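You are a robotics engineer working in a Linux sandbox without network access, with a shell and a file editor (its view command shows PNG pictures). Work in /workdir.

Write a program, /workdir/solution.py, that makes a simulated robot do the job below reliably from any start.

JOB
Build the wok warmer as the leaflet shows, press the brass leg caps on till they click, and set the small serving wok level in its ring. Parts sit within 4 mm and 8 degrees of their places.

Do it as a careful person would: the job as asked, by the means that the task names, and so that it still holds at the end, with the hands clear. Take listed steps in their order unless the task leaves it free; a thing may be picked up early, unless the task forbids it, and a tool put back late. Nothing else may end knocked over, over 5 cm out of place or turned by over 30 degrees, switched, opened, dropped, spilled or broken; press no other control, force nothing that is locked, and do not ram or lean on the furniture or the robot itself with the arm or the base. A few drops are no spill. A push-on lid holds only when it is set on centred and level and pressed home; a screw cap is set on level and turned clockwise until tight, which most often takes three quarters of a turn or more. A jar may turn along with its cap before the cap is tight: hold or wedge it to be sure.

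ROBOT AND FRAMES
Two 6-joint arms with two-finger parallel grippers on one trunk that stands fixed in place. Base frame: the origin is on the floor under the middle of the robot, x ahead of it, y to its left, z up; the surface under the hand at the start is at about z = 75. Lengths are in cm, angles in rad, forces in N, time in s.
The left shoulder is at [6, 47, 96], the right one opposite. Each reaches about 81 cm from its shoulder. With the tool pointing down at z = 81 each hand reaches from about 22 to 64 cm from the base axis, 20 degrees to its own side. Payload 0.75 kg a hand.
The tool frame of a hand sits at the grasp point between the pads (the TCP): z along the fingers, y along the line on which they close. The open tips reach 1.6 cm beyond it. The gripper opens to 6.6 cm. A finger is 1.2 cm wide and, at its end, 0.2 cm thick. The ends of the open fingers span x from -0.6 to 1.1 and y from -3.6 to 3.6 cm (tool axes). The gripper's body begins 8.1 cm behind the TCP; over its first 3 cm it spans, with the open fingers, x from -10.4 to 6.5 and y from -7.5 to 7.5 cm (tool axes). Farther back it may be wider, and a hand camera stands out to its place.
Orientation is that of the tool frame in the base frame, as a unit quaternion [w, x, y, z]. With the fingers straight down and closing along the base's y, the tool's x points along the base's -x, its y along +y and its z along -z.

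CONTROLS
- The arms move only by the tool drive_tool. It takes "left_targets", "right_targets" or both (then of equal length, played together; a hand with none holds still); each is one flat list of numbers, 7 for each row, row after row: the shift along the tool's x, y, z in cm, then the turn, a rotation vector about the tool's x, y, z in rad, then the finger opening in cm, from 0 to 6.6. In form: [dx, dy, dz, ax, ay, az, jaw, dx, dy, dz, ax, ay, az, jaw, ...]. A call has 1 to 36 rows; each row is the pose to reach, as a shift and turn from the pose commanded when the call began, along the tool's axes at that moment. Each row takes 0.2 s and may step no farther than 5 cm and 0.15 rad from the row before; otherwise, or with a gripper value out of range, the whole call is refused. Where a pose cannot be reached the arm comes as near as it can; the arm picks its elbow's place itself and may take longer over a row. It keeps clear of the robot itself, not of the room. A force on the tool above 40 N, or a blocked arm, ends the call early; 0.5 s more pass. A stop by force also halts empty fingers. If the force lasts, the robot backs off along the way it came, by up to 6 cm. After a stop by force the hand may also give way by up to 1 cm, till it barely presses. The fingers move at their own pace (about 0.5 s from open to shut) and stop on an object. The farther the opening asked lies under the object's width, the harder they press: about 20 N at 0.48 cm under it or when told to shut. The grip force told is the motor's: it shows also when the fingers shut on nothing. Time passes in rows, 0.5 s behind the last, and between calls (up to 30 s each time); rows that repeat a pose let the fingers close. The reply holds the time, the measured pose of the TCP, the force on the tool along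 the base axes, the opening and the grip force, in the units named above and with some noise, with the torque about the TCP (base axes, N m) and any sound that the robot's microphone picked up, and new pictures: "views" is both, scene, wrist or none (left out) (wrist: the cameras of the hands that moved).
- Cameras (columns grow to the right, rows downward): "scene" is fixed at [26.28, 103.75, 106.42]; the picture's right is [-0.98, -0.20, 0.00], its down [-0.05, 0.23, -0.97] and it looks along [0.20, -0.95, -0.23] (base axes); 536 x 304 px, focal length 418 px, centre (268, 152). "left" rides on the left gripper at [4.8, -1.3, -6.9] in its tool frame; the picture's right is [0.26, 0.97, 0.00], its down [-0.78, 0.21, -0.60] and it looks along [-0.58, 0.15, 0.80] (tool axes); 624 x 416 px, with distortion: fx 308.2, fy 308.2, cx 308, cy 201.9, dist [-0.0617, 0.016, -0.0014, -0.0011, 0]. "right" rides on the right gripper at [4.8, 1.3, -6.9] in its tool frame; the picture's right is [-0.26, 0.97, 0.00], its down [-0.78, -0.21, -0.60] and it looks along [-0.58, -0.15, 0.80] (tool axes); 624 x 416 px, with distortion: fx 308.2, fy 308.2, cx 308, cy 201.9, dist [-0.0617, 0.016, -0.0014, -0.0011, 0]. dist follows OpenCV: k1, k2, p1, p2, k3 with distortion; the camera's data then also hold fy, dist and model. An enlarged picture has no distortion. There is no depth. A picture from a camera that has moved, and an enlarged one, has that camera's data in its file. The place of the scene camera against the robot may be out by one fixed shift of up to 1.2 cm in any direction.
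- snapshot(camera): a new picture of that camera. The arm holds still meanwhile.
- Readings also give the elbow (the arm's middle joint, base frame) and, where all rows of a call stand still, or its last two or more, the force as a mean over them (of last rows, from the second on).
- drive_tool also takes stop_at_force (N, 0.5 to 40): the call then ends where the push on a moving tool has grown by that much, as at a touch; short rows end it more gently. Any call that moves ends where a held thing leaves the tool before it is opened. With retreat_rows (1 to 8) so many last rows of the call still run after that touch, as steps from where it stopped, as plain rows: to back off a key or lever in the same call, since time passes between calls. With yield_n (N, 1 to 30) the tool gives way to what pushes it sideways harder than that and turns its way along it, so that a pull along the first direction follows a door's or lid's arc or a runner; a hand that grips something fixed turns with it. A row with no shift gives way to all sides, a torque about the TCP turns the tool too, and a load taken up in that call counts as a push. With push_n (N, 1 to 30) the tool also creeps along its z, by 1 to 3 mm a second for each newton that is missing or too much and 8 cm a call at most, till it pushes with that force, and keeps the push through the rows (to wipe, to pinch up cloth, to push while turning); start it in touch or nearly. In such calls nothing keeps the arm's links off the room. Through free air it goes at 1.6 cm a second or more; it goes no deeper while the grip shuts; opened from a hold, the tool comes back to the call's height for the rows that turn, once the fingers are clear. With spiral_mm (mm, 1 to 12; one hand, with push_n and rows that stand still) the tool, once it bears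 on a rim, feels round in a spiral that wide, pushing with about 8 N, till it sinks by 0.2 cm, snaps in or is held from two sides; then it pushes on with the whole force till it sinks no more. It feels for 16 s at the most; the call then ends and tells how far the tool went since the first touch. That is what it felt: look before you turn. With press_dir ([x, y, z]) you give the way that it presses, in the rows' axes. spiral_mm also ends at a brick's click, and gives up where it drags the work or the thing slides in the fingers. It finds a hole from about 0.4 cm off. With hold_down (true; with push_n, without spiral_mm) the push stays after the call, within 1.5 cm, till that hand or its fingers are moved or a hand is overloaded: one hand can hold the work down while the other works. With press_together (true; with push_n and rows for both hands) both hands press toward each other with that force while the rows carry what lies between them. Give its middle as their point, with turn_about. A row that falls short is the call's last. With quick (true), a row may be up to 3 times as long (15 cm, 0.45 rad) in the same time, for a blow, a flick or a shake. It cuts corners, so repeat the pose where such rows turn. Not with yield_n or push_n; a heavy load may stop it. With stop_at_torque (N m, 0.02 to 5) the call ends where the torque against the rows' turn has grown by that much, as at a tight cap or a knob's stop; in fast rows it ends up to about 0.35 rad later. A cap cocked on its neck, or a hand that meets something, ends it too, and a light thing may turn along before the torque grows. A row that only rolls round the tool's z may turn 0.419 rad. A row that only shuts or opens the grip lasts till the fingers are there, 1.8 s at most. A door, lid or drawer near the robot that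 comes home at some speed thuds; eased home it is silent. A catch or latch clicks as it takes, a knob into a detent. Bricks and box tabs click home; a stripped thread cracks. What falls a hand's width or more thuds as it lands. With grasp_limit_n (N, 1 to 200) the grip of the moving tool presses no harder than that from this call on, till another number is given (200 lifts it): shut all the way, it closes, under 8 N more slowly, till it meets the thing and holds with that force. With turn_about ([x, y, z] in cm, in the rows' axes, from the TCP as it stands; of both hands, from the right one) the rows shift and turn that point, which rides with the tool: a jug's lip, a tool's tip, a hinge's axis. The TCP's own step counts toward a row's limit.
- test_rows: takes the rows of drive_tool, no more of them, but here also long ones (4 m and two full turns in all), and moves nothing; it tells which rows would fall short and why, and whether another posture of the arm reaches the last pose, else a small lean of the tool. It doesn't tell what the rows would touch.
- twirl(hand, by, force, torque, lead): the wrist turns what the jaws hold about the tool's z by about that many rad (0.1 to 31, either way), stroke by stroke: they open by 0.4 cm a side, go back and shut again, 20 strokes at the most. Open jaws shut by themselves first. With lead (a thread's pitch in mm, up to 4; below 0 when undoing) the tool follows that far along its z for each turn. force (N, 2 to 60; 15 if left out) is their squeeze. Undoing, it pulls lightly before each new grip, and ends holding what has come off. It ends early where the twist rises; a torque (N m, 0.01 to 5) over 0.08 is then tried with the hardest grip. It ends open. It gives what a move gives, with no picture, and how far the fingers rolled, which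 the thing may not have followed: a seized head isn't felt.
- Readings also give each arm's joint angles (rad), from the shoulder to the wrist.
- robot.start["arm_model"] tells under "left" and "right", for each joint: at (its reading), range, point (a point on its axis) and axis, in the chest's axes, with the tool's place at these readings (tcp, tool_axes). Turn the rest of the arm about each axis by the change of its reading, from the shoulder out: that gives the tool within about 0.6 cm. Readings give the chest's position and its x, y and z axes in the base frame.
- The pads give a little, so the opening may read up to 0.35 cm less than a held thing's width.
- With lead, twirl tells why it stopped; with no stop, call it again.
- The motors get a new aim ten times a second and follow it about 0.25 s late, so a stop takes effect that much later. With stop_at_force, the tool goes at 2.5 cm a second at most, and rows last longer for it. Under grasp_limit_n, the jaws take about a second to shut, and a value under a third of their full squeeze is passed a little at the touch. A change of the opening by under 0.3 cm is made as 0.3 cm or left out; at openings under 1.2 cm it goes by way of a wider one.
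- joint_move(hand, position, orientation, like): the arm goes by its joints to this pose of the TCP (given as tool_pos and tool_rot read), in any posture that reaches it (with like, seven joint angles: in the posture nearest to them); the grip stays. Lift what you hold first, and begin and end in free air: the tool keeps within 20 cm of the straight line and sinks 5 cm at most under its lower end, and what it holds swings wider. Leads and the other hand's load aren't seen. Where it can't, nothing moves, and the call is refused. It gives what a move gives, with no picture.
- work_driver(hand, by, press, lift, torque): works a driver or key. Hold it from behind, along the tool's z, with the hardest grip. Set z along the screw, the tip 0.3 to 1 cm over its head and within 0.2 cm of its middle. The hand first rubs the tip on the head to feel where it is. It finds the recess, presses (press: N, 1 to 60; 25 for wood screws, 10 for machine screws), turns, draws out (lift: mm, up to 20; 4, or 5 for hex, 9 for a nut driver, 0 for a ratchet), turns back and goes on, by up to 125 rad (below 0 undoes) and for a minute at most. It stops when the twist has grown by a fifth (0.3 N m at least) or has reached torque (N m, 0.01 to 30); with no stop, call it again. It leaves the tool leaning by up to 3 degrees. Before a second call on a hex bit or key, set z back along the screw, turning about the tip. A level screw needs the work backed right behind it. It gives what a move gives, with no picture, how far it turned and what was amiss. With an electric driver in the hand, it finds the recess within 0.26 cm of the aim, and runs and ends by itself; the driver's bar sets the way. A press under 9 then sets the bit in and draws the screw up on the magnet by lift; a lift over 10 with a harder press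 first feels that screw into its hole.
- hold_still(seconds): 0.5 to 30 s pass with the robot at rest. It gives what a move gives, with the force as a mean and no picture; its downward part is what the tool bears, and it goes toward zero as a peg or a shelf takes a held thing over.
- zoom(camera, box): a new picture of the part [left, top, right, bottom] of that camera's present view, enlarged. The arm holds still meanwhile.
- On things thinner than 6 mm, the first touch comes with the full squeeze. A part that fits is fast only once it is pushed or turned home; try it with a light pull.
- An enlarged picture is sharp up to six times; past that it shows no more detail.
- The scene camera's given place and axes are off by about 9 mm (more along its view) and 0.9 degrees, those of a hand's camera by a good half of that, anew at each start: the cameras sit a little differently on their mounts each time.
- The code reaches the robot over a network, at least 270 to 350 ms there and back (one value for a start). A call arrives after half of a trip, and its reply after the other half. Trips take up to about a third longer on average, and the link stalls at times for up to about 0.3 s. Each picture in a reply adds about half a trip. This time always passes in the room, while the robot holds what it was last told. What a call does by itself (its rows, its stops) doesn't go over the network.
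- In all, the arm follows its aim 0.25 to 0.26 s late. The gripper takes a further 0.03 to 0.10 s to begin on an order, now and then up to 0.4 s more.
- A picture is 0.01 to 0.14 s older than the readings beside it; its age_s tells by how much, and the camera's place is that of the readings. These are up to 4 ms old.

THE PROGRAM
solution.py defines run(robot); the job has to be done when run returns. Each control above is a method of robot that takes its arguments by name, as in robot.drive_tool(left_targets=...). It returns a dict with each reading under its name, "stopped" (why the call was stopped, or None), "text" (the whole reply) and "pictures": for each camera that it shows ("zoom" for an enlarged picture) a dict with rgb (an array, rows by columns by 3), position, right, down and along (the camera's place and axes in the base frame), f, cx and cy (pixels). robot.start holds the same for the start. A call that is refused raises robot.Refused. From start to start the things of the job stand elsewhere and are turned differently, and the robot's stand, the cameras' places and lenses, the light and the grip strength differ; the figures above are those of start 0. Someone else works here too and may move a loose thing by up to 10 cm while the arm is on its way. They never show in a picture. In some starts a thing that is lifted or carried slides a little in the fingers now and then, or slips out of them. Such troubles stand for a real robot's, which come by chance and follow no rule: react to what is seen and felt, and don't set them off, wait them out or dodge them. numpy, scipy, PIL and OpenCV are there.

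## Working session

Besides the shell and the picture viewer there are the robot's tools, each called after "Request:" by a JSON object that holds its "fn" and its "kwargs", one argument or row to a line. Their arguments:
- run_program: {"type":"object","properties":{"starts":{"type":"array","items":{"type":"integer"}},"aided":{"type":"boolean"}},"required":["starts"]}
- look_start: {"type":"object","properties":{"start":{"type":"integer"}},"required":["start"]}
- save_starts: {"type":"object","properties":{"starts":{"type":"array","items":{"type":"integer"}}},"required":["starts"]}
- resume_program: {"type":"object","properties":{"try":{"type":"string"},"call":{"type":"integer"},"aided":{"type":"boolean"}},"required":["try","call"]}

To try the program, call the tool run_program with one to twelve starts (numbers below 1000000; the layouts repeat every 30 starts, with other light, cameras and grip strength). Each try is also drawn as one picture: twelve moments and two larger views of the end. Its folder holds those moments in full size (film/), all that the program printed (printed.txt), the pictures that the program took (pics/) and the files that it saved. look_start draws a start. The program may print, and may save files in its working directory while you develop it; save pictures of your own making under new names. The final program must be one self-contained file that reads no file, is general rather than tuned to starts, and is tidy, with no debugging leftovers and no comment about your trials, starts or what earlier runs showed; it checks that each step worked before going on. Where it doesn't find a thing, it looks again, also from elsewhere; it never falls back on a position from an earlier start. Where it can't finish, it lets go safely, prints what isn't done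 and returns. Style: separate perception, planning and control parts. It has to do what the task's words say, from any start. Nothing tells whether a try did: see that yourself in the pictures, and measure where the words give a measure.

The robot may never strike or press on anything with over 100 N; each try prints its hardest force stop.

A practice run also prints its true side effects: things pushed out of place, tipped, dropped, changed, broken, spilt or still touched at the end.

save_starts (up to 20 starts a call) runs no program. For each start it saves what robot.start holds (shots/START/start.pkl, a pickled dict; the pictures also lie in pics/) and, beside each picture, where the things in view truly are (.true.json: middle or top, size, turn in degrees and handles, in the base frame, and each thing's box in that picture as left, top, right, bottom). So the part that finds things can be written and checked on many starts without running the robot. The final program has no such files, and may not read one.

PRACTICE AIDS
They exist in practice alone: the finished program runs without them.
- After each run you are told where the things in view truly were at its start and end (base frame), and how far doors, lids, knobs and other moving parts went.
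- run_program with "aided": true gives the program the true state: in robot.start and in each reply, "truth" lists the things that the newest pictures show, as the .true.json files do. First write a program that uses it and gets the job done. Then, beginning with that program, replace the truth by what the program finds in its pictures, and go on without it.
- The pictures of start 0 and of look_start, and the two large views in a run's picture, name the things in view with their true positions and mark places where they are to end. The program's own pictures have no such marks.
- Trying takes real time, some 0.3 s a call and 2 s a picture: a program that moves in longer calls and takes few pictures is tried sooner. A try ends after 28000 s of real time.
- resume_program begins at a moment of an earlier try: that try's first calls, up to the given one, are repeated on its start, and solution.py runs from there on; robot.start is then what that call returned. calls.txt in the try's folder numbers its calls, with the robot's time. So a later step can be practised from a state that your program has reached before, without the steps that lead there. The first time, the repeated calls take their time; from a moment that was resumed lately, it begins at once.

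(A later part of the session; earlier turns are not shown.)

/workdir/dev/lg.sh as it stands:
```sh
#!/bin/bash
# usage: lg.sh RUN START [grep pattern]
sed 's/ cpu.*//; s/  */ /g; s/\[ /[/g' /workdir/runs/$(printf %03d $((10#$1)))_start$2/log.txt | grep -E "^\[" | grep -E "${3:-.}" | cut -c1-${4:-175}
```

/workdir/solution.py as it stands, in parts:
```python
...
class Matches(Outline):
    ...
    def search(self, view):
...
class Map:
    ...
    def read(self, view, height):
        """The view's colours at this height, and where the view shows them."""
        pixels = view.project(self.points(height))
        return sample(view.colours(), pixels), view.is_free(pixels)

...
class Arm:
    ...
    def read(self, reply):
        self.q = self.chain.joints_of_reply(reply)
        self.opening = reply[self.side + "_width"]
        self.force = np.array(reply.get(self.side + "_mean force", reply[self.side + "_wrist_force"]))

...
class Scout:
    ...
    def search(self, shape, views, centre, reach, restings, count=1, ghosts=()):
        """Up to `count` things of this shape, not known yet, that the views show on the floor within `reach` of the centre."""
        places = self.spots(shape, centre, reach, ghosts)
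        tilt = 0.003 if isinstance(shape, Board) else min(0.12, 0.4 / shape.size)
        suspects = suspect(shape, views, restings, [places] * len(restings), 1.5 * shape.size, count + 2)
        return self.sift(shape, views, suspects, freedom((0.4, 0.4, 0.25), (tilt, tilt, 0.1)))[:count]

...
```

Request:
{"fn": "run_program", "kwargs": {
  "starts": [112,76,80,81,85,87]
}}

```text
start 112: the program ran to its end; ended at 1927 s after 951 calls; force stops 0; side effects: none; picture: runs/031_start112/film.png
truly, at the start (base frame, cm): iron warmer base middle [54.3, 17.3, 76.1], turned -113.0 degrees; burner holder middle [42.5, -0.1, 77.2], turned 99.0 degrees; blue fuel cell middle [31.2, -1.5, 77.6], turned 146.0 degrees; brass flame collar middle [32.6, -22.0, 76.5], turned -21.0 degrees; green wind plate middle [51.8, -4.5, 78.7], turned 0.0 degrees; green wind plate middle [51.8, -11.5, 78.7], turned 0.0 degrees; green wind plate middle [51.8, -18.5, 78.7], turned 0.0 degrees; warmer leg middle [60.8, -2.5, 80.6], turned -90.0 degrees; warmer leg middle [60.8, -8.5, 80.6], turned -90.0 degrees; warmer leg middle [60.8, -14.5, 80.6], turned -90.0 degrees; warmer leg middle [60.8, -20.5, 80.6], turned -90.0 degrees; black wok ring middle [38.3, 44.0, 77.4], turned -90.0 degrees; small serving wok middle [58.8, 44.0, 79.0], turned -90.0 degrees; brass leg cap middle [48.9, -15.6, 76.6], turned 70.0 degrees; brass leg cap middle [44.3, -24.5, 76.6], turned -133.0 degrees; brass leg cap middle [40.5, -21.9, 76.6], turned -74.0 degrees
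truly, at the end (base frame, cm): iron warmer base middle [37.8, 13.6, 76.1], turned -153.0 degrees; burner holder middle [37.9, 13.5, 77.3], turned 96.0 degrees; brass flame collar middle [37.9, 13.7, 79.4], turned -125.0 degrees; green wind plate middle [43.0, 16.2, 78.8], turned -63.0 degrees; green wind plate middle [32.6, 11.1, 78.8], turned 117.0 degrees; green wind plate middle [40.3, 8.3, 78.8], turned 26.0 degrees; warmer leg middle [40.3, 20.9, 80.7], turned 27.0 degrees; warmer leg middle [45.2, 11.1, 80.7], turned -46.0 degrees; warmer leg middle [30.4, 16.0, 80.7], turned -32.0 degrees; warmer leg middle [35.3, 6.2, 80.7], turned -48.0 degrees; black wok ring middle [37.8, 13.6, 84.1], turned -153.0 degrees; small serving wok middle [37.7, 13.5, 86.6], turned -152.0 degrees; brass leg cap middle [30.4, 16.0, 85.1], turned 170.0 degrees; brass leg cap middle [35.3, 6.2, 85.1], turned -48.0 degrees; folded work t-shirt middle [48.2, -42.9, 77.9], turned -89.0 degrees; folded work t-shirt middle [48.7, -42.3, 76.0], turned -91.0 degrees
done 17 cpu 351 MB 315

start 76: the program ran to its end; ended at 1902 s after 939 calls; force stops 0; side effects: none; picture: runs/031_start76/film.png
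truly, at the start (base frame, cm): iron warmer base middle [46.6, 8.2, 76.1], turned 171.0 degrees; burner holder middle [35.8, -14.0, 77.2], turned -13.0 degrees; blue fuel cell middle [39.7, -22.2, 77.6], turned -165.0 degrees; brass flame collar middle [41.8, -29.8, 76.5], turned -93.0 degrees; green wind plate middle [53.1, -14.4, 78.7], turned -3.0 degrees; green wind plate middle [52.8, -21.4, 78.7], turned -3.0 degrees; green wind plate middle [52.4, -28.4, 78.7], turned -3.0 degrees; warmer leg middle [62.2, -12.9, 80.6], turned -93.0 degrees; warmer leg middle [61.9, -18.9, 80.6], turned -93.0 degrees; warmer leg middle [61.6, -24.9, 80.6], turned -93.0 degrees; warmer leg middle [61.3, -30.9, 80.6], turned -93.0 degrees; black wok ring middle [38.3, 34.0, 77.4], turned -90.0 degrees; small serving wok middle [58.8, 34.0, 79.0], turned -90.0 degrees; brass leg cap middle [49.9, -24.5, 76.6], turned 89.0 degrees; brass leg cap middle [36.4, -31.5, 76.6], turned -24.0 degrees; brass leg cap middle [33.1, -27.7, 76.6], turned 32.0 degrees
truly, at the end (base frame, cm): iron warmer base middle [40.6, 4.9, 76.1], turned 170.0 degrees; burner holder middle [40.5, 4.9, 77.3], turned -10.0 degrees; blue fuel cell middle [40.5, 4.8, 78.0], turned -145.0 degrees; brass flame collar middle [40.5, 4.8, 79.4], turned 47.0 degrees; green wind plate middle [46.2, 3.8, 78.8], turned 80.0 degrees; green wind plate middle [39.6, -0.8, 78.8], turned -10.0 degrees; warmer leg middle [46.9, 9.3, 80.7], turned -38.0 degrees; warmer leg middle [34.2, 0.4, 80.7], turned -54.0 degrees; warmer leg middle [45.0, -1.5, 80.7], turned -53.0 degrees; black wok ring middle [40.6, 4.9, 84.1], turned 170.0 degrees; small serving wok middle [40.6, 4.9, 86.5], turned 170.0 degrees; brass leg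 cap middle [45.0, -1.5, 85.1], turned 124.0 degrees; brass leg cap middle [34.2, 0.4, 85.1], turned -6.0 degrees; brass leg cap middle [46.9, 9.3, 85.1], turned -160.0 degrees; serving wok board middle [48.3, 34.0, 76.0], turned -90.0 degrees; folded work t-shirt middle [48.2, -52.9, 77.9], turned -89.0 degrees
done 17 cpu 203 MB 197

start 80: the program ran to its end; ended at 1712 s after 891 calls; force stops 0; side effects: none; picture: runs/031_start80/film.png
truly, at the start (base frame, cm): iron warmer base middle [39.1, 7.1, 76.1], turned 89.0 degrees; burner holder middle [44.3, -9.0, 77.2], turned 96.0 degrees; blue fuel cell middle [53.7, -9.1, 77.6], turned 5.0 degrees; brass flame collar middle [42.5, -22.4, 76.5], turned -74.0 degrees; green wind plate middle [51.8, -14.5, 78.7], turned 0.0 degrees; green wind plate middle [51.8, -21.5, 78.7], turned 0.0 degrees; green wind plate middle [51.8, -28.5, 78.7], turned 0.0 degrees; warmer leg middle [60.8, -12.5, 80.6], turned -90.0 degrees; warmer leg middle [60.8, -18.5, 80.6], turned -90.0 degrees; warmer leg middle [60.8, -24.5, 80.6], turned -90.0 degrees; warmer leg middle [60.8, -30.5, 80.6], turned -90.0 degrees; black wok ring middle [38.2, 31.9, 77.4], turned -87.0 degrees; small serving wok middle [58.6, 32.8, 79.0], turned -87.0 degrees; brass leg cap middle [42.3, -14.9, 76.6], turned -35.0 degrees; brass leg cap middle [55.9, -33.9, 76.6], turned 126.0 degrees; brass leg cap middle [52.1, -33.1, 76.6], turned -81.0 degrees
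truly, at the end (base frame, cm): iron warmer base middle [36.4, 3.9, 76.1], turned 90.0 degrees; burner holder middle [36.4, 4.0, 77.3], turned 112.0 degrees; brass flame collar middle [36.4, 4.0, 79.4], turned -43.0 degrees; green wind plate middle [36.4, -1.9, 78.8], turned -1.0 degrees; warmer leg middle [30.8, -1.6, 80.7], turned -75.0 degrees; warmer leg middle [41.9, -1.6, 80.7], turned -58.0 degrees; black wok ring middle [36.4, 3.9, 84.1], turned 180.0 degrees; small serving wok middle [36.4, 3.9, 86.5], turned -91.0 degrees; brass leg cap middle [41.9, -1.6, 85.1], turned -34.0 degrees; brass leg cap middle [30.8, -1.6, 85.1], turned -37.0 degrees; serving wok board middle [48.2, 32.4, 76.0], turned -87.0 degrees; folded work t-shirt middle [48.2, -52.9, 77.9], turned -89.0 degrees; warmer parts board middle [46.8, -21.5, 76.0], turned -90.0 degrees; folded work t-shirt middle [48.7, -52.3, 76.0], turned -91.0 degrees
done 17 cpu 204 MB 196

start 81: the program ran to its end; ended at 1821 s after 870 calls; force stops 0; side effects: none; picture: runs/031_start81/film.png
truly, at the start (base frame, cm): iron warmer base middle [43.2, 6.8, 76.1], turned 100.0 degrees; burner holder middle [28.7, -12.2, 77.1], turned 174.0 degrees; blue fuel cell middle [39.4, -20.7, 77.6], turned 66.0 degrees; brass flame collar middle [28.1, -32.2, 76.2], turned -2.0 degrees; green wind plate middle [51.8, -14.5, 78.7], turned 0.0 degrees; green wind plate middle [51.8, -21.5, 78.7], turned 0.0 degrees; green wind plate middle [51.8, -28.5, 78.7], turned 0.0 degrees; warmer leg middle [60.8, -12.5, 80.6], turned -90.0 degrees; warmer leg middle [60.8, -18.5, 80.6], turned -90.0 degrees; warmer leg middle [60.8, -24.5, 80.6], turned -90.0 degrees; warmer leg middle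 [60.8, -30.5, 80.6], turned -90.0 degrees; black wok ring middle [39.5, 34.7, 77.4], turned -92.0 degrees; small serving wok middle [59.9, 33.9, 79.0], turned -92.0 degrees; brass leg cap middle [50.1, -24.2, 76.6], turned 161.0 degrees; brass leg cap middle [41.8, -13.2, 76.6], turned 99.0 degrees; brass leg cap middle [40.1, -32.2, 76.6], turned 96.0 degrees
truly, at the end (base frame, cm): iron warmer base middle [39.8, 4.0, 76.1], turned 90.0 degrees; burner holder middle [39.8, 4.1, 77.3], turned -112.0 degrees; blue fuel cell middle [39.9, 4.0, 78.0], turned 96.0 degrees; brass flame collar middle [39.9, 4.0, 79.4], turned 136.0 degrees; green wind plate middle [39.8, 9.8, 78.8], turned 0.0 degrees; green wind plate middle [34.0, 4.0, 78.8], turned 90.0 degrees; green wind plate middle [39.8, -1.7, 78.8], turned 0.0 degrees; warmer leg middle [45.3, 9.5, 80.7], turned -58.0 degrees; warmer leg middle [34.3, -1.4, 80.7], turned -45.0 degrees; warmer leg middle [45.3, -1.5, 80.7], turned -59.0 degrees; black wok ring middle [39.8, 4.1, 84.1], turned -90.0 degrees; small serving wok middle [39.8, 4.0, 86.5], turned -91.0 degrees; brass leg cap middle [34.3, -1.4, 85.1], turned 145.0 degrees; brass leg cap middle [45.3, 9.5, 85.1], turned -84.0 degrees; brass leg cap middle [45.3, -1.5, 85.1], turned -174.0 degrees; serving wok board middle [49.5, 34.3, 76.0], turned -92.0 degrees
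done 17 cpu 196 MB 196

start 85: the program ran to its end; ended at 2227 s after 1082 calls; force stops 0; side effects: none; picture: runs/031_start85/film.png
truly, at the start (base frame, cm): iron warmer base middle [42.1, 6.9, 76.1], turned 71.0 degrees; burner holder middle [41.3, -12.5, 77.2], turned -90.0 degrees; blue fuel cell middle [31.6, -11.5, 77.6], turned 35.0 degrees; brass flame collar middle [41.3, -30.5, 76.5], turned -90.0 degrees; green wind plate middle [51.8, -14.5, 78.7], turned 0.0 degrees; green wind plate middle [51.8, -21.5, 78.7], turned 0.0 degrees; green wind plate middle [51.8, -28.5, 78.7], turned 0.0 degrees; warmer leg middle [60.8, -12.5, 80.6], turned -90.0 degrees; warmer leg middle [60.8, -18.5, 80.6], turned -90.0 degrees; warmer leg middle [60.8, -24.5, 80.6], turned -90.0 degrees; warmer leg middle [60.8, -30.5, 80.6], turned -90.0 degrees; black wok ring middle [38.3, 34.0, 77.4], turned -90.0 degrees; small serving wok middle [58.8, 34.0, 79.0], turned -90.0 degrees; brass leg cap middle [57.2, -33.6, 76.6], turned -84.0 degrees; brass leg cap middle [65.9, -9.8, 75.8], turned -91.0 degrees; brass leg cap middle [35.8, -24.9, 76.6], turned -134.0 degrees
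truly, at the end (base frame, cm): iron warmer base middle [38.2, 3.7, 76.1], turned 64.0 degrees; burner holder middle [38.2, 3.7, 77.3], turned -71.0 degrees; green wind plate middle [33.0, 6.4, 78.8], turned 63.0 degrees; green wind plate middle [35.5, -1.4, 78.8], turned -26.0 degrees; warmer leg middle [35.7, 11.1, 80.7], turned -56.0 degrees; warmer leg middle [30.8, 1.2, 80.7], turned 5.0 degrees; warmer leg middle [40.7, -3.7, 80.7], turned -84.0 degrees; black wok ring middle [38.2, 3.7, 84.1], turned -117.0 degrees; small serving wok middle [38.1, 3.7, 86.5], turned -116.0 degrees; brass leg cap middle [30.8, 1.2, 85.1], turned 151.0 degrees; brass leg cap middle [35.7, 11.2, 85.1], turned 93.0 degrees; brass leg cap middle [40.7, -3.7, 85.1], turned 159.0 degrees; serving wok board middle [48.3, 34.0, 76.0], turned -90.0 degrees; folded work t-shirt middle [48.2, -52.9, 77.9], turned -89.0 degrees; warmer parts board middle [46.8, -21.5, 76.0], turned -90.0 degrees; folded work t-shirt middle [48.7, -52.3, 76.0], turned -91.0 degrees
done 17 cpu 298 MB 314

start 87: the program ran to its end; ended at 2022 s after 937 calls; force stops 0; side effects: none; picture: runs/031_start87/film.png
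truly, at the start (base frame, cm): iron warmer base middle [56.1, 6.7, 76.1], turned 0.0 degrees; burner holder middle [44.5, -8.9, 77.2], turned 171.0 degrees; blue fuel cell middle [43.0, -19.0, 77.6], turned -121.0 degrees; brass flame collar middle [31.8, -26.9, 76.5], turned 48.0 degrees; green wind plate middle [51.8, -14.5, 78.7], turned 0.0 degrees; green wind plate middle [51.8, -21.5, 78.7], turned 0.0 degrees; green wind plate middle [51.8, -28.5, 78.7], turned 0.0 degrees; warmer leg middle [60.8, -12.5, 80.6], turned -90.0 degrees; warmer leg middle [60.8, -18.5, 80.6], turned -90.0 degrees; warmer leg middle [60.8, -24.5, 80.6], turned -90.0 degrees; warmer leg middle [60.8, -30.5, 80.6], turned -90.0 degrees; black wok ring middle [38.1, 34.0, 77.4], turned -96.0 degrees; small serving wok middle [58.5, 31.8, 79.0], turned -96.0 degrees; brass leg cap middle [57.4, -11.1, 76.6], turned 69.0 degrees; brass leg cap middle [66.1, -29.6, 75.8], turned 114.0 degrees; brass leg cap middle [27.6, -34.7, 75.8], turned -94.0 degrees
truly, at the end (base frame, cm): iron warmer base middle [36.2, 3.3, 76.1], turned 6.0 degrees; burner holder middle [36.2, 3.3, 77.3], turned -168.0 degrees; brass flame collar middle [36.2, 3.3, 79.4], turned 174.0 degrees; green wind plate middle [41.9, 3.9, 78.8], turned 96.0 degrees; green wind plate middle [30.4, 2.5, 78.8], turned 96.0 degrees; warmer leg middle [31.3, -2.8, 80.7], turned -38.0 degrees; warmer leg middle [42.3, -1.6, 80.7], turned -37.0 degrees; warmer leg middle [30.1, 8.1, 80.7], turned -53.0 degrees; black wok ring middle [36.2, 3.3, 84.1], turned -84.0 degrees; small serving wok middle [36.2, 3.3, 86.6], turned -173.0 degrees; brass leg cap middle [31.3, -2.8, 85.1], turned -49.0 degrees; brass leg cap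 middle [30.1, 8.1, 85.1], turned 15.0 degrees; serving wok board middle [48.1, 33.0, 76.0], turned -96.0 degrees; folded work t-shirt middle [48.2, -52.9, 77.9], turned -89.0 degrees; warmer parts board middle [46.8, -21.5, 76.0], turned -90.0 degrees; folded work t-shirt middle [48.7, -52.3, 76.0], turned -91.0 degrees
done 17 cpu 408 MB 309
```

```bash
cd /workdir/dev; for s in 112 76 80 81 85 87; do echo "== $s"; ./lg.sh 031 $s 'TROUBLE|NUDGE|DRAW|AGAIN|FIND|detour|none|False' 170; done; ls -ld --time-style=full-iso ../runs/031_*/film.png; uptime; ps aux --sort=-%cpu | head -4
```

```text
== 112
[76 218s] DRAW left [-0.98 0.2 0. ] 14.000000000000004
[104 269s] DRAW right [-0.77 -0.64 0. ] 6.000000000000001
[125 310s] DRAW right [-0.75 -0.66 0. ] 2.9999999999999996
[237 582s] thread False
[339 764s] transfer detour
[339 764s] transfer detour
[533 1131s] thread False
[677 1377s] transfer detour
[677 1377s] transfer detour
[677 1377s] transfer detour
[896 1815s] TROUBLE the wok is not where it was | mount:2818 take:2525 meet:2505 inspect:2276
[896 1815s] FIND wok [58.98 43.87 78.6 ] 1
== 76
[82 239s] DRAW right [-0.84 -0.55 0. ] 6.999999999999999
[358 780s] thread False
[460 969s] thread False
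[482 1009s] thread False
[719 1474s] seat False hand off [-0.08 -0.12 0.74 -0.17 0.42 -0. ] force [2. 5.2 -3.6]
[849 1724s] thread False
== 80
[85 245s] DRAW right [-0.62 -0.78 0. ] 4.999999999999999
[173 422s] TROUBLE the right arm did not arrive (stopped in row 6 (right hand): the held thing left the tool; the commanded pose is now the measured one) | mount:2819 del
[175 426s] FIND fuel cell [42.63 0.08 82.64] 1
[301 652s] thread False
[322 681s] thread False
== 81
[83 243s] DRAW right [-0.83 -0.56 0. ] 5.999999999999999
[94 265s] TROUBLE the fingers have shut on the wrong thing | bring_base_near:2767 draw:2488 clasp:2471
[94 265s] DRAW right [-0.83 -0.56 0. ] 5.999999999999999
[97 270s] TROUBLE the base is not where it was | bring_base_near:2767 draw:2487
[100 278s] DRAW right [-0.85 -0.53 0. ] 12.000000000000002
[839 1758s] thread False
== 85
[81 244s] DRAW right [-0.81 -0.58 0. ] 6.0
[99 280s] DRAW right [-0.63 -0.77 0. ] 2.9999999999999982
[206 510s] thread False
[269 625s] thread False
[297 677s] transfer detour
[297 677s] transfer detour
[297 677s] transfer detour
[334 748s] transfer detour
[334 748s] transfer detour
[571 1190s] thread False
[631 1298s] thread False
[699 1419s] transfer none
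[754 1531s] transfer none
[788 1605s] thread False
[830 1684s] transfer none
[864 1743s] thread False
[905 1812s] transfer none
[905 1812s] NUDGE right side [65.15 -11.65 78.02] [63.53 -6.99 78.02]
[922 1842s] TROUBLE no hand can bring a leg cap to its place | mount:2817 next_move:2808
[922 1842s] FIND leg cap [64.08 -5.24 75.3 ] 4
[935 1881s] transfer detour
[958 1954s] transfer detour
== 87
[80 230s] DRAW right [-0.84 -0.55 0. ] 6.000000000000002
[101 268s] DRAW left [-0.92 0.39 0. ] 14.000000000000002
[126 316s] DRAW right [-0.51 -0.86 0. ] 7.000000000000001
[519 1075s] thread False
[626 1264s] transfer detour
[626 1264s] transfer detour
[679 1397s] transfer detour
[679 1397s] transfer detour
[732 1526s] transfer detour
[732 1526s] transfer detour
[756 1596s] transfer detour
[809 1733s] transfer detour
-rw-r--r-- 1 agent agent 1317387 1970-01-01 00:00:00.000000000 +0000 ../runs/031_start112/film.png
-rw-r--r-- 1 agent agent 1546310 1970-01-01 00:00:00.000000000 +0000 ../runs/031_start76/film.png
-rw-r--r-- 1 agent agent 1529203 1970-01-01 00:00:00.000000000 +0000 ../runs/031_start80/film.png
-rw-r--r-- 1 agent agent 1474974 1970-01-01 00:00:00.000000000 +0000 ../runs/031_start81/film.png
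-rw-r--r-- 1 agent agent 1537434 1970-01-01 00:00:00.000000000 +0000 ../runs/031_start85/film.png
-rw-r--r-- 1 agent agent 1590614 1970-01-01 00:00:00.000000000 +0000 ../runs/031_start87/film.png
 03:44:06 up 19:08,  0 users,  load average: 0.17, 0.32, 0.60
USER       PID %CPU %MEM    VSZ   RSS TTY      STAT START   TIME COMMAND
root         1  0.7  0.3  67936 15384 ?        S<Ll Dec25   9:01 /process_api --firecracker-init --addr 0.0.0.0:2024 --max-ws-buffer-size 32768 --block-local-connections --log-vsock-port 5002 --control-vsock-port 5001 --listen-vsock-port 2024 --tcp-readiness-only --auth-required
root     16536  0.6  0.0      0     0 ?        I    03:43   0:00 [kworker/0:2-events]
```

View /workdir/runs/031_start85/film.png

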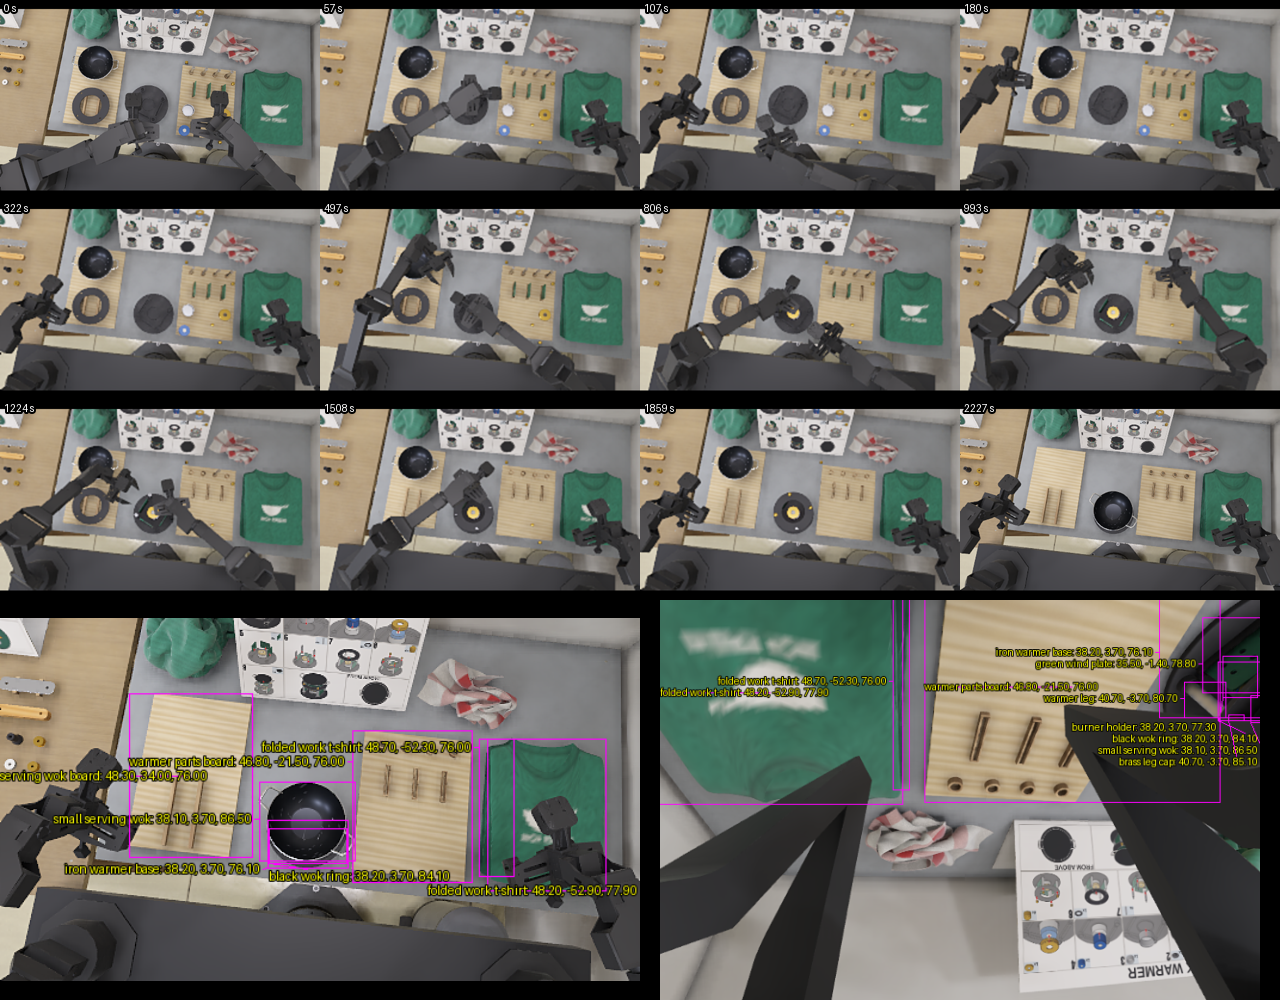

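```bash
cd /workdir; python dev/mk.py && python - <<'E'
import ast,re,collections
s=open('solution.py').read();t=ast.parse(s)
uses=collections.Counter()
for n in ast.walk(t):
    if isinstance(n,ast.Name) and isinstance(n.ctx,ast.Load): uses[n.id]+=1
    if isinstance(n,ast.Attribute) and isinstance(n.ctx,ast.Load): uses[n.attr]+=1
for n in ast.walk(t):
    if isinstance(n,(ast.FunctionDef,ast.ClassDef)) and not uses[n.name] and not n.name.startswith('__'): print('def',n.name,n.lineno)
    if isinstance(n,ast.Attribute) and isinstance(n.ctx,ast.Store) and not uses[n.attr]: print('attr',n.attr,n.lineno)
    if isinstance(n,ast.Name) and isinstance(n.ctx,ast.Store) and not uses[n.id] and n.id!='_': print('name',n.id,n.lineno)
    if isinstance(n,(ast.Import,ast.ImportFrom)):
        for a in n.names:
            if not uses[a.asname or a.name]: print('import',a.name)
    if isinstance(n,ast.FunctionDef):
        loads={m.id for m in ast.walk(n) if isinstance(m,ast.Name) and isinstance(m.ctx,ast.Load)}
        for m in ast.walk(n):
            if isinstance(m,ast.Name) and isinstance(m.ctx,ast.Store) and m.id not in loads and m.id!='_': print('local',n.name,m.id,m.lineno)
        for a in n.args.args:
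            if a.arg not in loads and a.arg not in('self','cls'): print('arg',n.name,a.arg,n.lineno)
print(max(map(len,s.splitlines())), len(s.splitlines()))
print([l for l in s.splitlines() if re.search(r'print\(|open\(|start \d|trial|debug|truth|TODO',l)])
E
cat src/00_header.py src/10_geometry.py src/30_solids.py; cd dev; ./lg.sh 031 112 . 200 | awk -F'[][ ]' '$2>=890 && $2<=915'
```

```text
2864 lines
def wrap 26
local suspect total 974
local suspect total 975
def run 2857
arg hides margin 329
def on_level 766
local deliver thing 2640
143 2864
['        print(f"Not finished, because {reason}. Not mounted: {job.undone()}.")']
"""Builds the wok warmer as its leaflet shows, presses the leg caps on and sets the wok in its ring."""

from contextlib import suppress
from dataclasses import dataclass
from functools import cached_property, lru_cache
from itertools import islice

import cv2
import numpy as np
from scipy.spatial import ConvexHull, cKDTree
from scipy.spatial.transform import Rotation
# ----------------------------------------------------------------------------
# Geometry: poses are 4 x 4 matrices, lengths in cm, angles in rad
# ----------------------------------------------------------------------------

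UP = np.array([0.0, 0.0, 1.0])


def unit(v):
    v = np.asarray(v, float)
    return v / (np.linalg.norm(v, axis=-1, keepdims=True) + 1e-12)


def wrap(angle, period=2 * np.pi):
    return (angle + period / 2) % period - period / 2


def heading(angle):
    return np.array([np.cos(angle), np.sin(angle), 0.0])


def azimuth(v):
    return np.arctan2(v[1], v[0])


def angle_between(a, b):
    return np.arccos(np.clip(unit(a) @ unit(b), -1, 1))


def pose(position=(0, 0, 0), rotation=None):
    T = np.eye(4)
    T[:3, 3] = position
    if rotation is not None:
        T[:3, :3] = rotation
    return T


def shift(x=0.0, y=0.0, z=0.0):
    return pose((x, y, z))


def turn(vector):
    return pose(rotation=cv2.Rodrigues(np.asarray(vector, float))[0])


def turn_x(a):
    c, s = np.cos(a), np.sin(a)
    return np.array([[1, 0, 0, 0], [0, c, -s, 0], [0, s, c, 0], [0, 0, 0, 1.0]])


def turn_y(a):
    c, s = np.cos(a), np.sin(a)
    return np.array([[c, 0, s, 0], [0, 1, 0, 0], [-s, 0, c, 0], [0, 0, 0, 1.0]])


def turn_z(a):
    c, s = np.cos(a), np.sin(a)
    return np.array([[c, -s, 0, 0], [s, c, 0, 0], [0, 0, 1, 0], [0, 0, 0, 1.0]])


def rotation_vector(T):
    return Rotation.from_matrix(T[:3, :3]).as_rotvec()


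def inverse(T):
    return pose(-T[:3, :3].T @ T[:3, 3], T[:3, :3].T)


def apply(T, points):
    """The points moved by a pose, or by each of an array of poses."""
    return np.asarray(points) @ np.swapaxes(T[..., :3, :3], -1, -2) + (T[:3, 3] if T.ndim == 2 else T[..., None, :3, 3])


def twisted(T, twist):
    """T shifted by twist[:3] and turned about its own origin by twist[3:], in base axes."""
    return pose(T[:3, 3] + twist[:3], turn(twist[3:])[:3, :3] @ T[:3, :3])


def difference(T, origin):
    """The twist that takes `origin` to T."""
    return np.r_[T[:3, 3] - origin[:3, 3], rotation_vector(T @ inverse(origin))]


def level_distance(a, b):
    return np.linalg.norm(np.asarray(a)[..., :2] - np.asarray(b)[..., :2], axis=-1)


def turns_about_z(count):
    return np.array([turn_z(2 * np.pi * k / count) for k in range(count)])


def raised(T, height):
    return shift(z=height) @ T


def frame(position, z_axis, x_hint=(1.0, 0.0, 0.0)):
    """The pose with this z axis whose x axis lies nearest to the hint."""
    z = unit(z_axis)
    y = np.cross(z, x_hint)
    y = unit(y if np.linalg.norm(y) > 1e-6 else np.cross(z, (0.0, 1.0, 0.0)))
    return pose(position, np.stack([np.cross(y, z), y, z], 1))


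def tilt_of(T):
    return angle_between(T[:3, 2], UP)


def yaw_of(T):
    return azimuth(T[:3, 0])


def tool_pose(position, facing, pitch=0.0):
    """A hand that points down, its camera looking toward `facing`, its tips swung ahead by `pitch`."""
    return pose(position) @ turn_z(facing) @ turn_y(np.pi - pitch)


def transfer(origin, point):
    """The matrix that restates a twist about `origin` as one about `point`."""
    A = np.eye(6)
    A[:3, 3:] = np.cross(np.eye(3), np.asarray(point) - origin).T
    return A


def freedom(shifts, turns, axes=np.eye(4), pivot=None, origin=None):
    """Six twists of one standard deviation each, along and about `axes`; the turns go about `pivot`."""
    A = np.kron(np.eye(2), axes[:3, :3]) * np.r_[np.broadcast_to(shifts, 3), np.broadcast_to(turns, 3)]
    return A if pivot is None else transfer(pivot, origin) @ A


def circle(radius, count, centre=(0.0, 0.0, 0.0)):
    """Points of a level circle, with their tangents and outward normals."""
    angles = (np.arange(count) + 0.5) * 2 * np.pi / count
    outward = np.stack([np.cos(angles), np.sin(angles), 0 * angles], 1)
    return centre + radius * outward, np.cross(UP, outward), outward


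def segment(a, b, count):
    """Points of a straight line, with their tangents."""
    a, b = np.asarray(a, float), np.asarray(b, float)
    return a + (b - a) * ((np.arange(count) + 0.5) / count)[:, None], np.tile(unit(b - a), (count, 1))


def grid(*axes):
    return np.stack(np.meshgrid(*axes, indexing="ij"), -1).reshape(-1, len(axes)).astype(float)


def thinned(points, count):
    return points[::len(points) // count + 1]


def straight(A, B, step=1.5):
    """Poses from A (left out) to B along a line."""
    twist = difference(B, A)
    count = int(np.ceil(max(np.linalg.norm(twist[:3]) / step, np.linalg.norm(twist[3:]) / 0.08, 1e-6)))
    return np.array([twisted(A, twist * (k + 1) / count) for k in range(count)])
# ----------------------------------------------------------------------------
# Solids: what can be touched, and what hides other things from a camera
# ----------------------------------------------------------------------------

class Hull:
    """The convex solid round some corners."""

    def __init__(self, corners):
        self.corners = np.asarray(corners, float)
        bevels = unit([d for d in grid(*[(-1, 0, 1)] * 3) if 0 < np.abs(d).sum() < 3])
        normals = np.unique(np.vstack([ConvexHull(self.corners).equations[:, :3], bevels]).round(3) + 0.0, axis=0)
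        self.normals, self.limits = normals, (self.corners @ normals.T).max(0)

    def distance(self, points):
        return (points @ self.normals.T - self.limits).max(-1)

    def hides(self, eye, points, margin=0.0):
        at_eye = self.normals @ eye - self.limits - margin
        at_points = points @ self.normals.T - self.limits - margin
        crossing = at_eye / (at_eye - at_points + 1e-12)
        enters = np.where(at_eye > 0, np.where(at_points < 0, crossing, 2.0), 0.0).max(-1)
        leaves = np.where((at_eye <= 0) & (at_points > 0), crossing, 1.0).min(-1)
        return enters < leaves

    def surface(self, spacing):
        low, high = self.corners.min(0), self.corners.max(0)
        points = grid(*[np.linspace(a, b, int((b - a) / spacing) + 2) for a, b in zip(low, high)])
        return points[np.abs(self.distance(points)) < 0.01]


def box(x, y, z):
    return Hull(grid(x, y, z))


class Lathe:
    """A solid turned about z from a closed profile of (radius, height), listed anticlockwise."""

    def __init__(self, *profile):
        self.starts = np.array(profile, float)
        self.steps = np.roll(self.starts, -1, 0) - self.starts
        self.normals = unit(self.steps[:, ::-1] * (1, -1))

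    def hides(self, eye, points, margin=0.0):
        rays = unit(eye - points)
        (r, z), (dr, dz) = self.starts.T, self.steps.T
        reach, slope = dz * r + dr * (points[:, 2:] - z), dr * rays[:, 2:]
        a = dz ** 2 * (rays[:, :2] ** 2).sum(1, keepdims=True) - slope ** 2
        b = dz ** 2 * (points[:, :2] * rays[:, :2]).sum(1, keepdims=True) - reach * slope
        c = dz ** 2 * (points[:, :2] ** 2).sum(1, keepdims=True) - reach ** 2
        root = np.sqrt(np.maximum(b * b - a * c, 0))
        t = np.stack([-b - root, -b + root]) / np.where(np.abs(a) < 1e-12, 1e-12, a)
        hits = points[:, None] + t[..., None] * rays[:, None]
        offsets = np.stack([np.hypot(hits[..., 0], hits[..., 1]), hits[..., 2]], -1) - self.starts
        along = (offsets * self.steps).sum(-1) / (self.steps ** 2).sum(-1)
        on_face = (np.abs((offsets * self.normals).sum(-1)) < 1e-3) & (along >= 0) & (along <= 1)
        return (on_face & (t > 0.04) & (t < np.linalg.norm(eye - points, axis=1)[:, None])).any((0, 2))

    def surface(self, spacing):
        rings = [start + step * k for start, step in zip(self.starts, self.steps)
                 for k in np.linspace(0, 1, int(np.linalg.norm(step) / spacing) + 1, endpoint=False)]
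        return np.vstack([circle(r, int(2 * np.pi * r / spacing) + 4, (0, 0, z))[0] for r, z in rings])

    def outline(self, eye, spacing):
        """Creases and contours as (points, tangents, outward normals, whether it is a contour)."""
        found = []
        for k, ((r, z), (dr, dz), after) in enumerate(zip(self.starts, self.steps, self.normals)):
            before = self.normals[k - 1]
            if r > 0:
                points, tangents, outward = circle(r, max(int(2 * np.pi * r / spacing), 14), (0, 0, z))
                first, second = (n[0] * outward + n[1] * UP for n in (before, after))
                front = [((eye - points) * n).sum(1) > 0 for n in (first, second)]
                convex = before[0] * after[1] - before[1] * after[0] > 0
                contour = (front[0] != front[1]) & convex
                keep = contour | (front[0] & front[1] & (before @ after < 0.85))
                found.append([a[keep] for a in (points, tangents, unit(first + second), contour)])
            lever = after[0] * np.hypot(eye[0], eye[1])
            height = after @ (r, z - eye[2])
            if abs(height) < abs(lever) and r + dr / 2 > 0 and after[0] > 0:
                count = int(np.hypot(dr, dz) / spacing) + 1
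                for side in (-1, 1):
                    outward = heading(azimuth(eye) + side * np.arccos(height / lever))
                    ends = r * outward + z * UP, (r + dr) * outward + (z + dz) * UP
                    found.append([*segment(*ends, count), np.tile(after[0] * outward + after[1] * UP, (count, 1)),
                                  np.ones(count, bool)])
        points, tangents, normals, contour = (np.concatenate(a) for a in zip(*found))
        seen = ~self.hides(eye, points + 0.02 * normals)
        return points[seen], tangents[seen], normals[seen], contour[seen]


class Hand:
    """The gripper's shape in its tool frame. The middle of the fingertips is not quite on the tool's axis."""

    TIP_X, TIP_Z, WIDEST = 0.35, 1.63, 6.6
    FINGER = Hull(np.vstack([grid((-0.17, 0.87), (-0.07, 0.08), (TIP_Z,)), grid((-2.9, 2.0), (0.45, 2.2), (-3.3,)),
                             grid((-3.2, 3.0), (0.6, 2.7), (-4.8,)), grid((-2.2, 2.2), (0.6, 3.0), (-7.4,))]))
    BODY = (box((-2.2, 2.2), (-7.6, 7.6), (-9.9, -7.3)), box((-2.6, 2.6), (-2.6, 2.6), (-22.0, -9.9)),
            box((-10.5, -2.0), (-3.2, 3.2), (-13.6, -9.4)))
    CAMERA = box((2.0, 6.7), (-2.6, 2.6), (-9.4, -6.9))
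    MIRROR = np.diag([1.0, -1.0, 1.0, 1.0])

    @classmethod
    def fingers(cls, opening):
        return [(side @ shift(y=opening / 2), cls.FINGER) for side in (np.eye(4), cls.MIRROR)]

    @classmethod
    def solids(cls, opening):
        return cls.fingers(opening) + [(np.eye(4), hull) for hull in (*cls.BODY, cls.CAMERA)]

    @classmethod
    def corners(cls, opening):
        return np.vstack([apply(place, hull.corners) for place, hull in cls.solids(opening)])


def moved(T, solids):
    return [(T @ place, solid) for place, solid in solids]


def hidden(solids, eye, points, margin=0.0):
    result = np.zeros(len(points), bool)
    for place, solid in solids:
        back = inverse(place)
        result |= solid.hides(apply(back, eye), apply(back, points), margin)
    return result
[893 1807s] study 0.70 moved [0.05 0.04 0.09 0.16 -0.36 -0.12] xyz [58.98 43.88 75.91] tilt 0.1 yaw 89.4 | 
[893 1807s] TAKE wok left xyz [58.98 43.88 75.91] tilt 0.1 yaw 89.4 pitch 26/26 cost 1.6 to xyz [37.62 13.61 83.43] tilt 0.0 yaw -153.9
[896 1815s] inspect 0.21 moved [0. 0. 0. 0. 0. 0.] xyz [58.98 43.88 75.91] tilt 0.1 yaw 89.4 | 
[896 1815s] TROUBLE the wok is not where it was | mount:2818 take:2525 meet:2505 inspect:2276
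[896 1815s] FIND wok [58.98 43.87 78.6 ] 1
[904 1828s] search wok [53.6 42.3 78.5] t0
[908 1842s] study 0.74 moved [-0.02 0.01 0.1 -0.02 0.09 -0.12] xyz [53.6 42.33 75.91] tilt 0.2 yaw 89.6 | 
[908 1842s] STATE wok
[908 1842s] TAKE wok left xyz [53.6 42.33 75.91] tilt 0.2 yaw 89.6 pitch 31/31 cost 2.1 to xyz [37.62 13.61 83.43] tilt 0.0 yaw -153.9
[911 1850s] inspect 0.73 moved [0.01 -0.06 -0.15 -0.38 -0.2 0.06] xyz [53.62 42.26 75.76] tilt 0.3 yaw 89.7 | 
```

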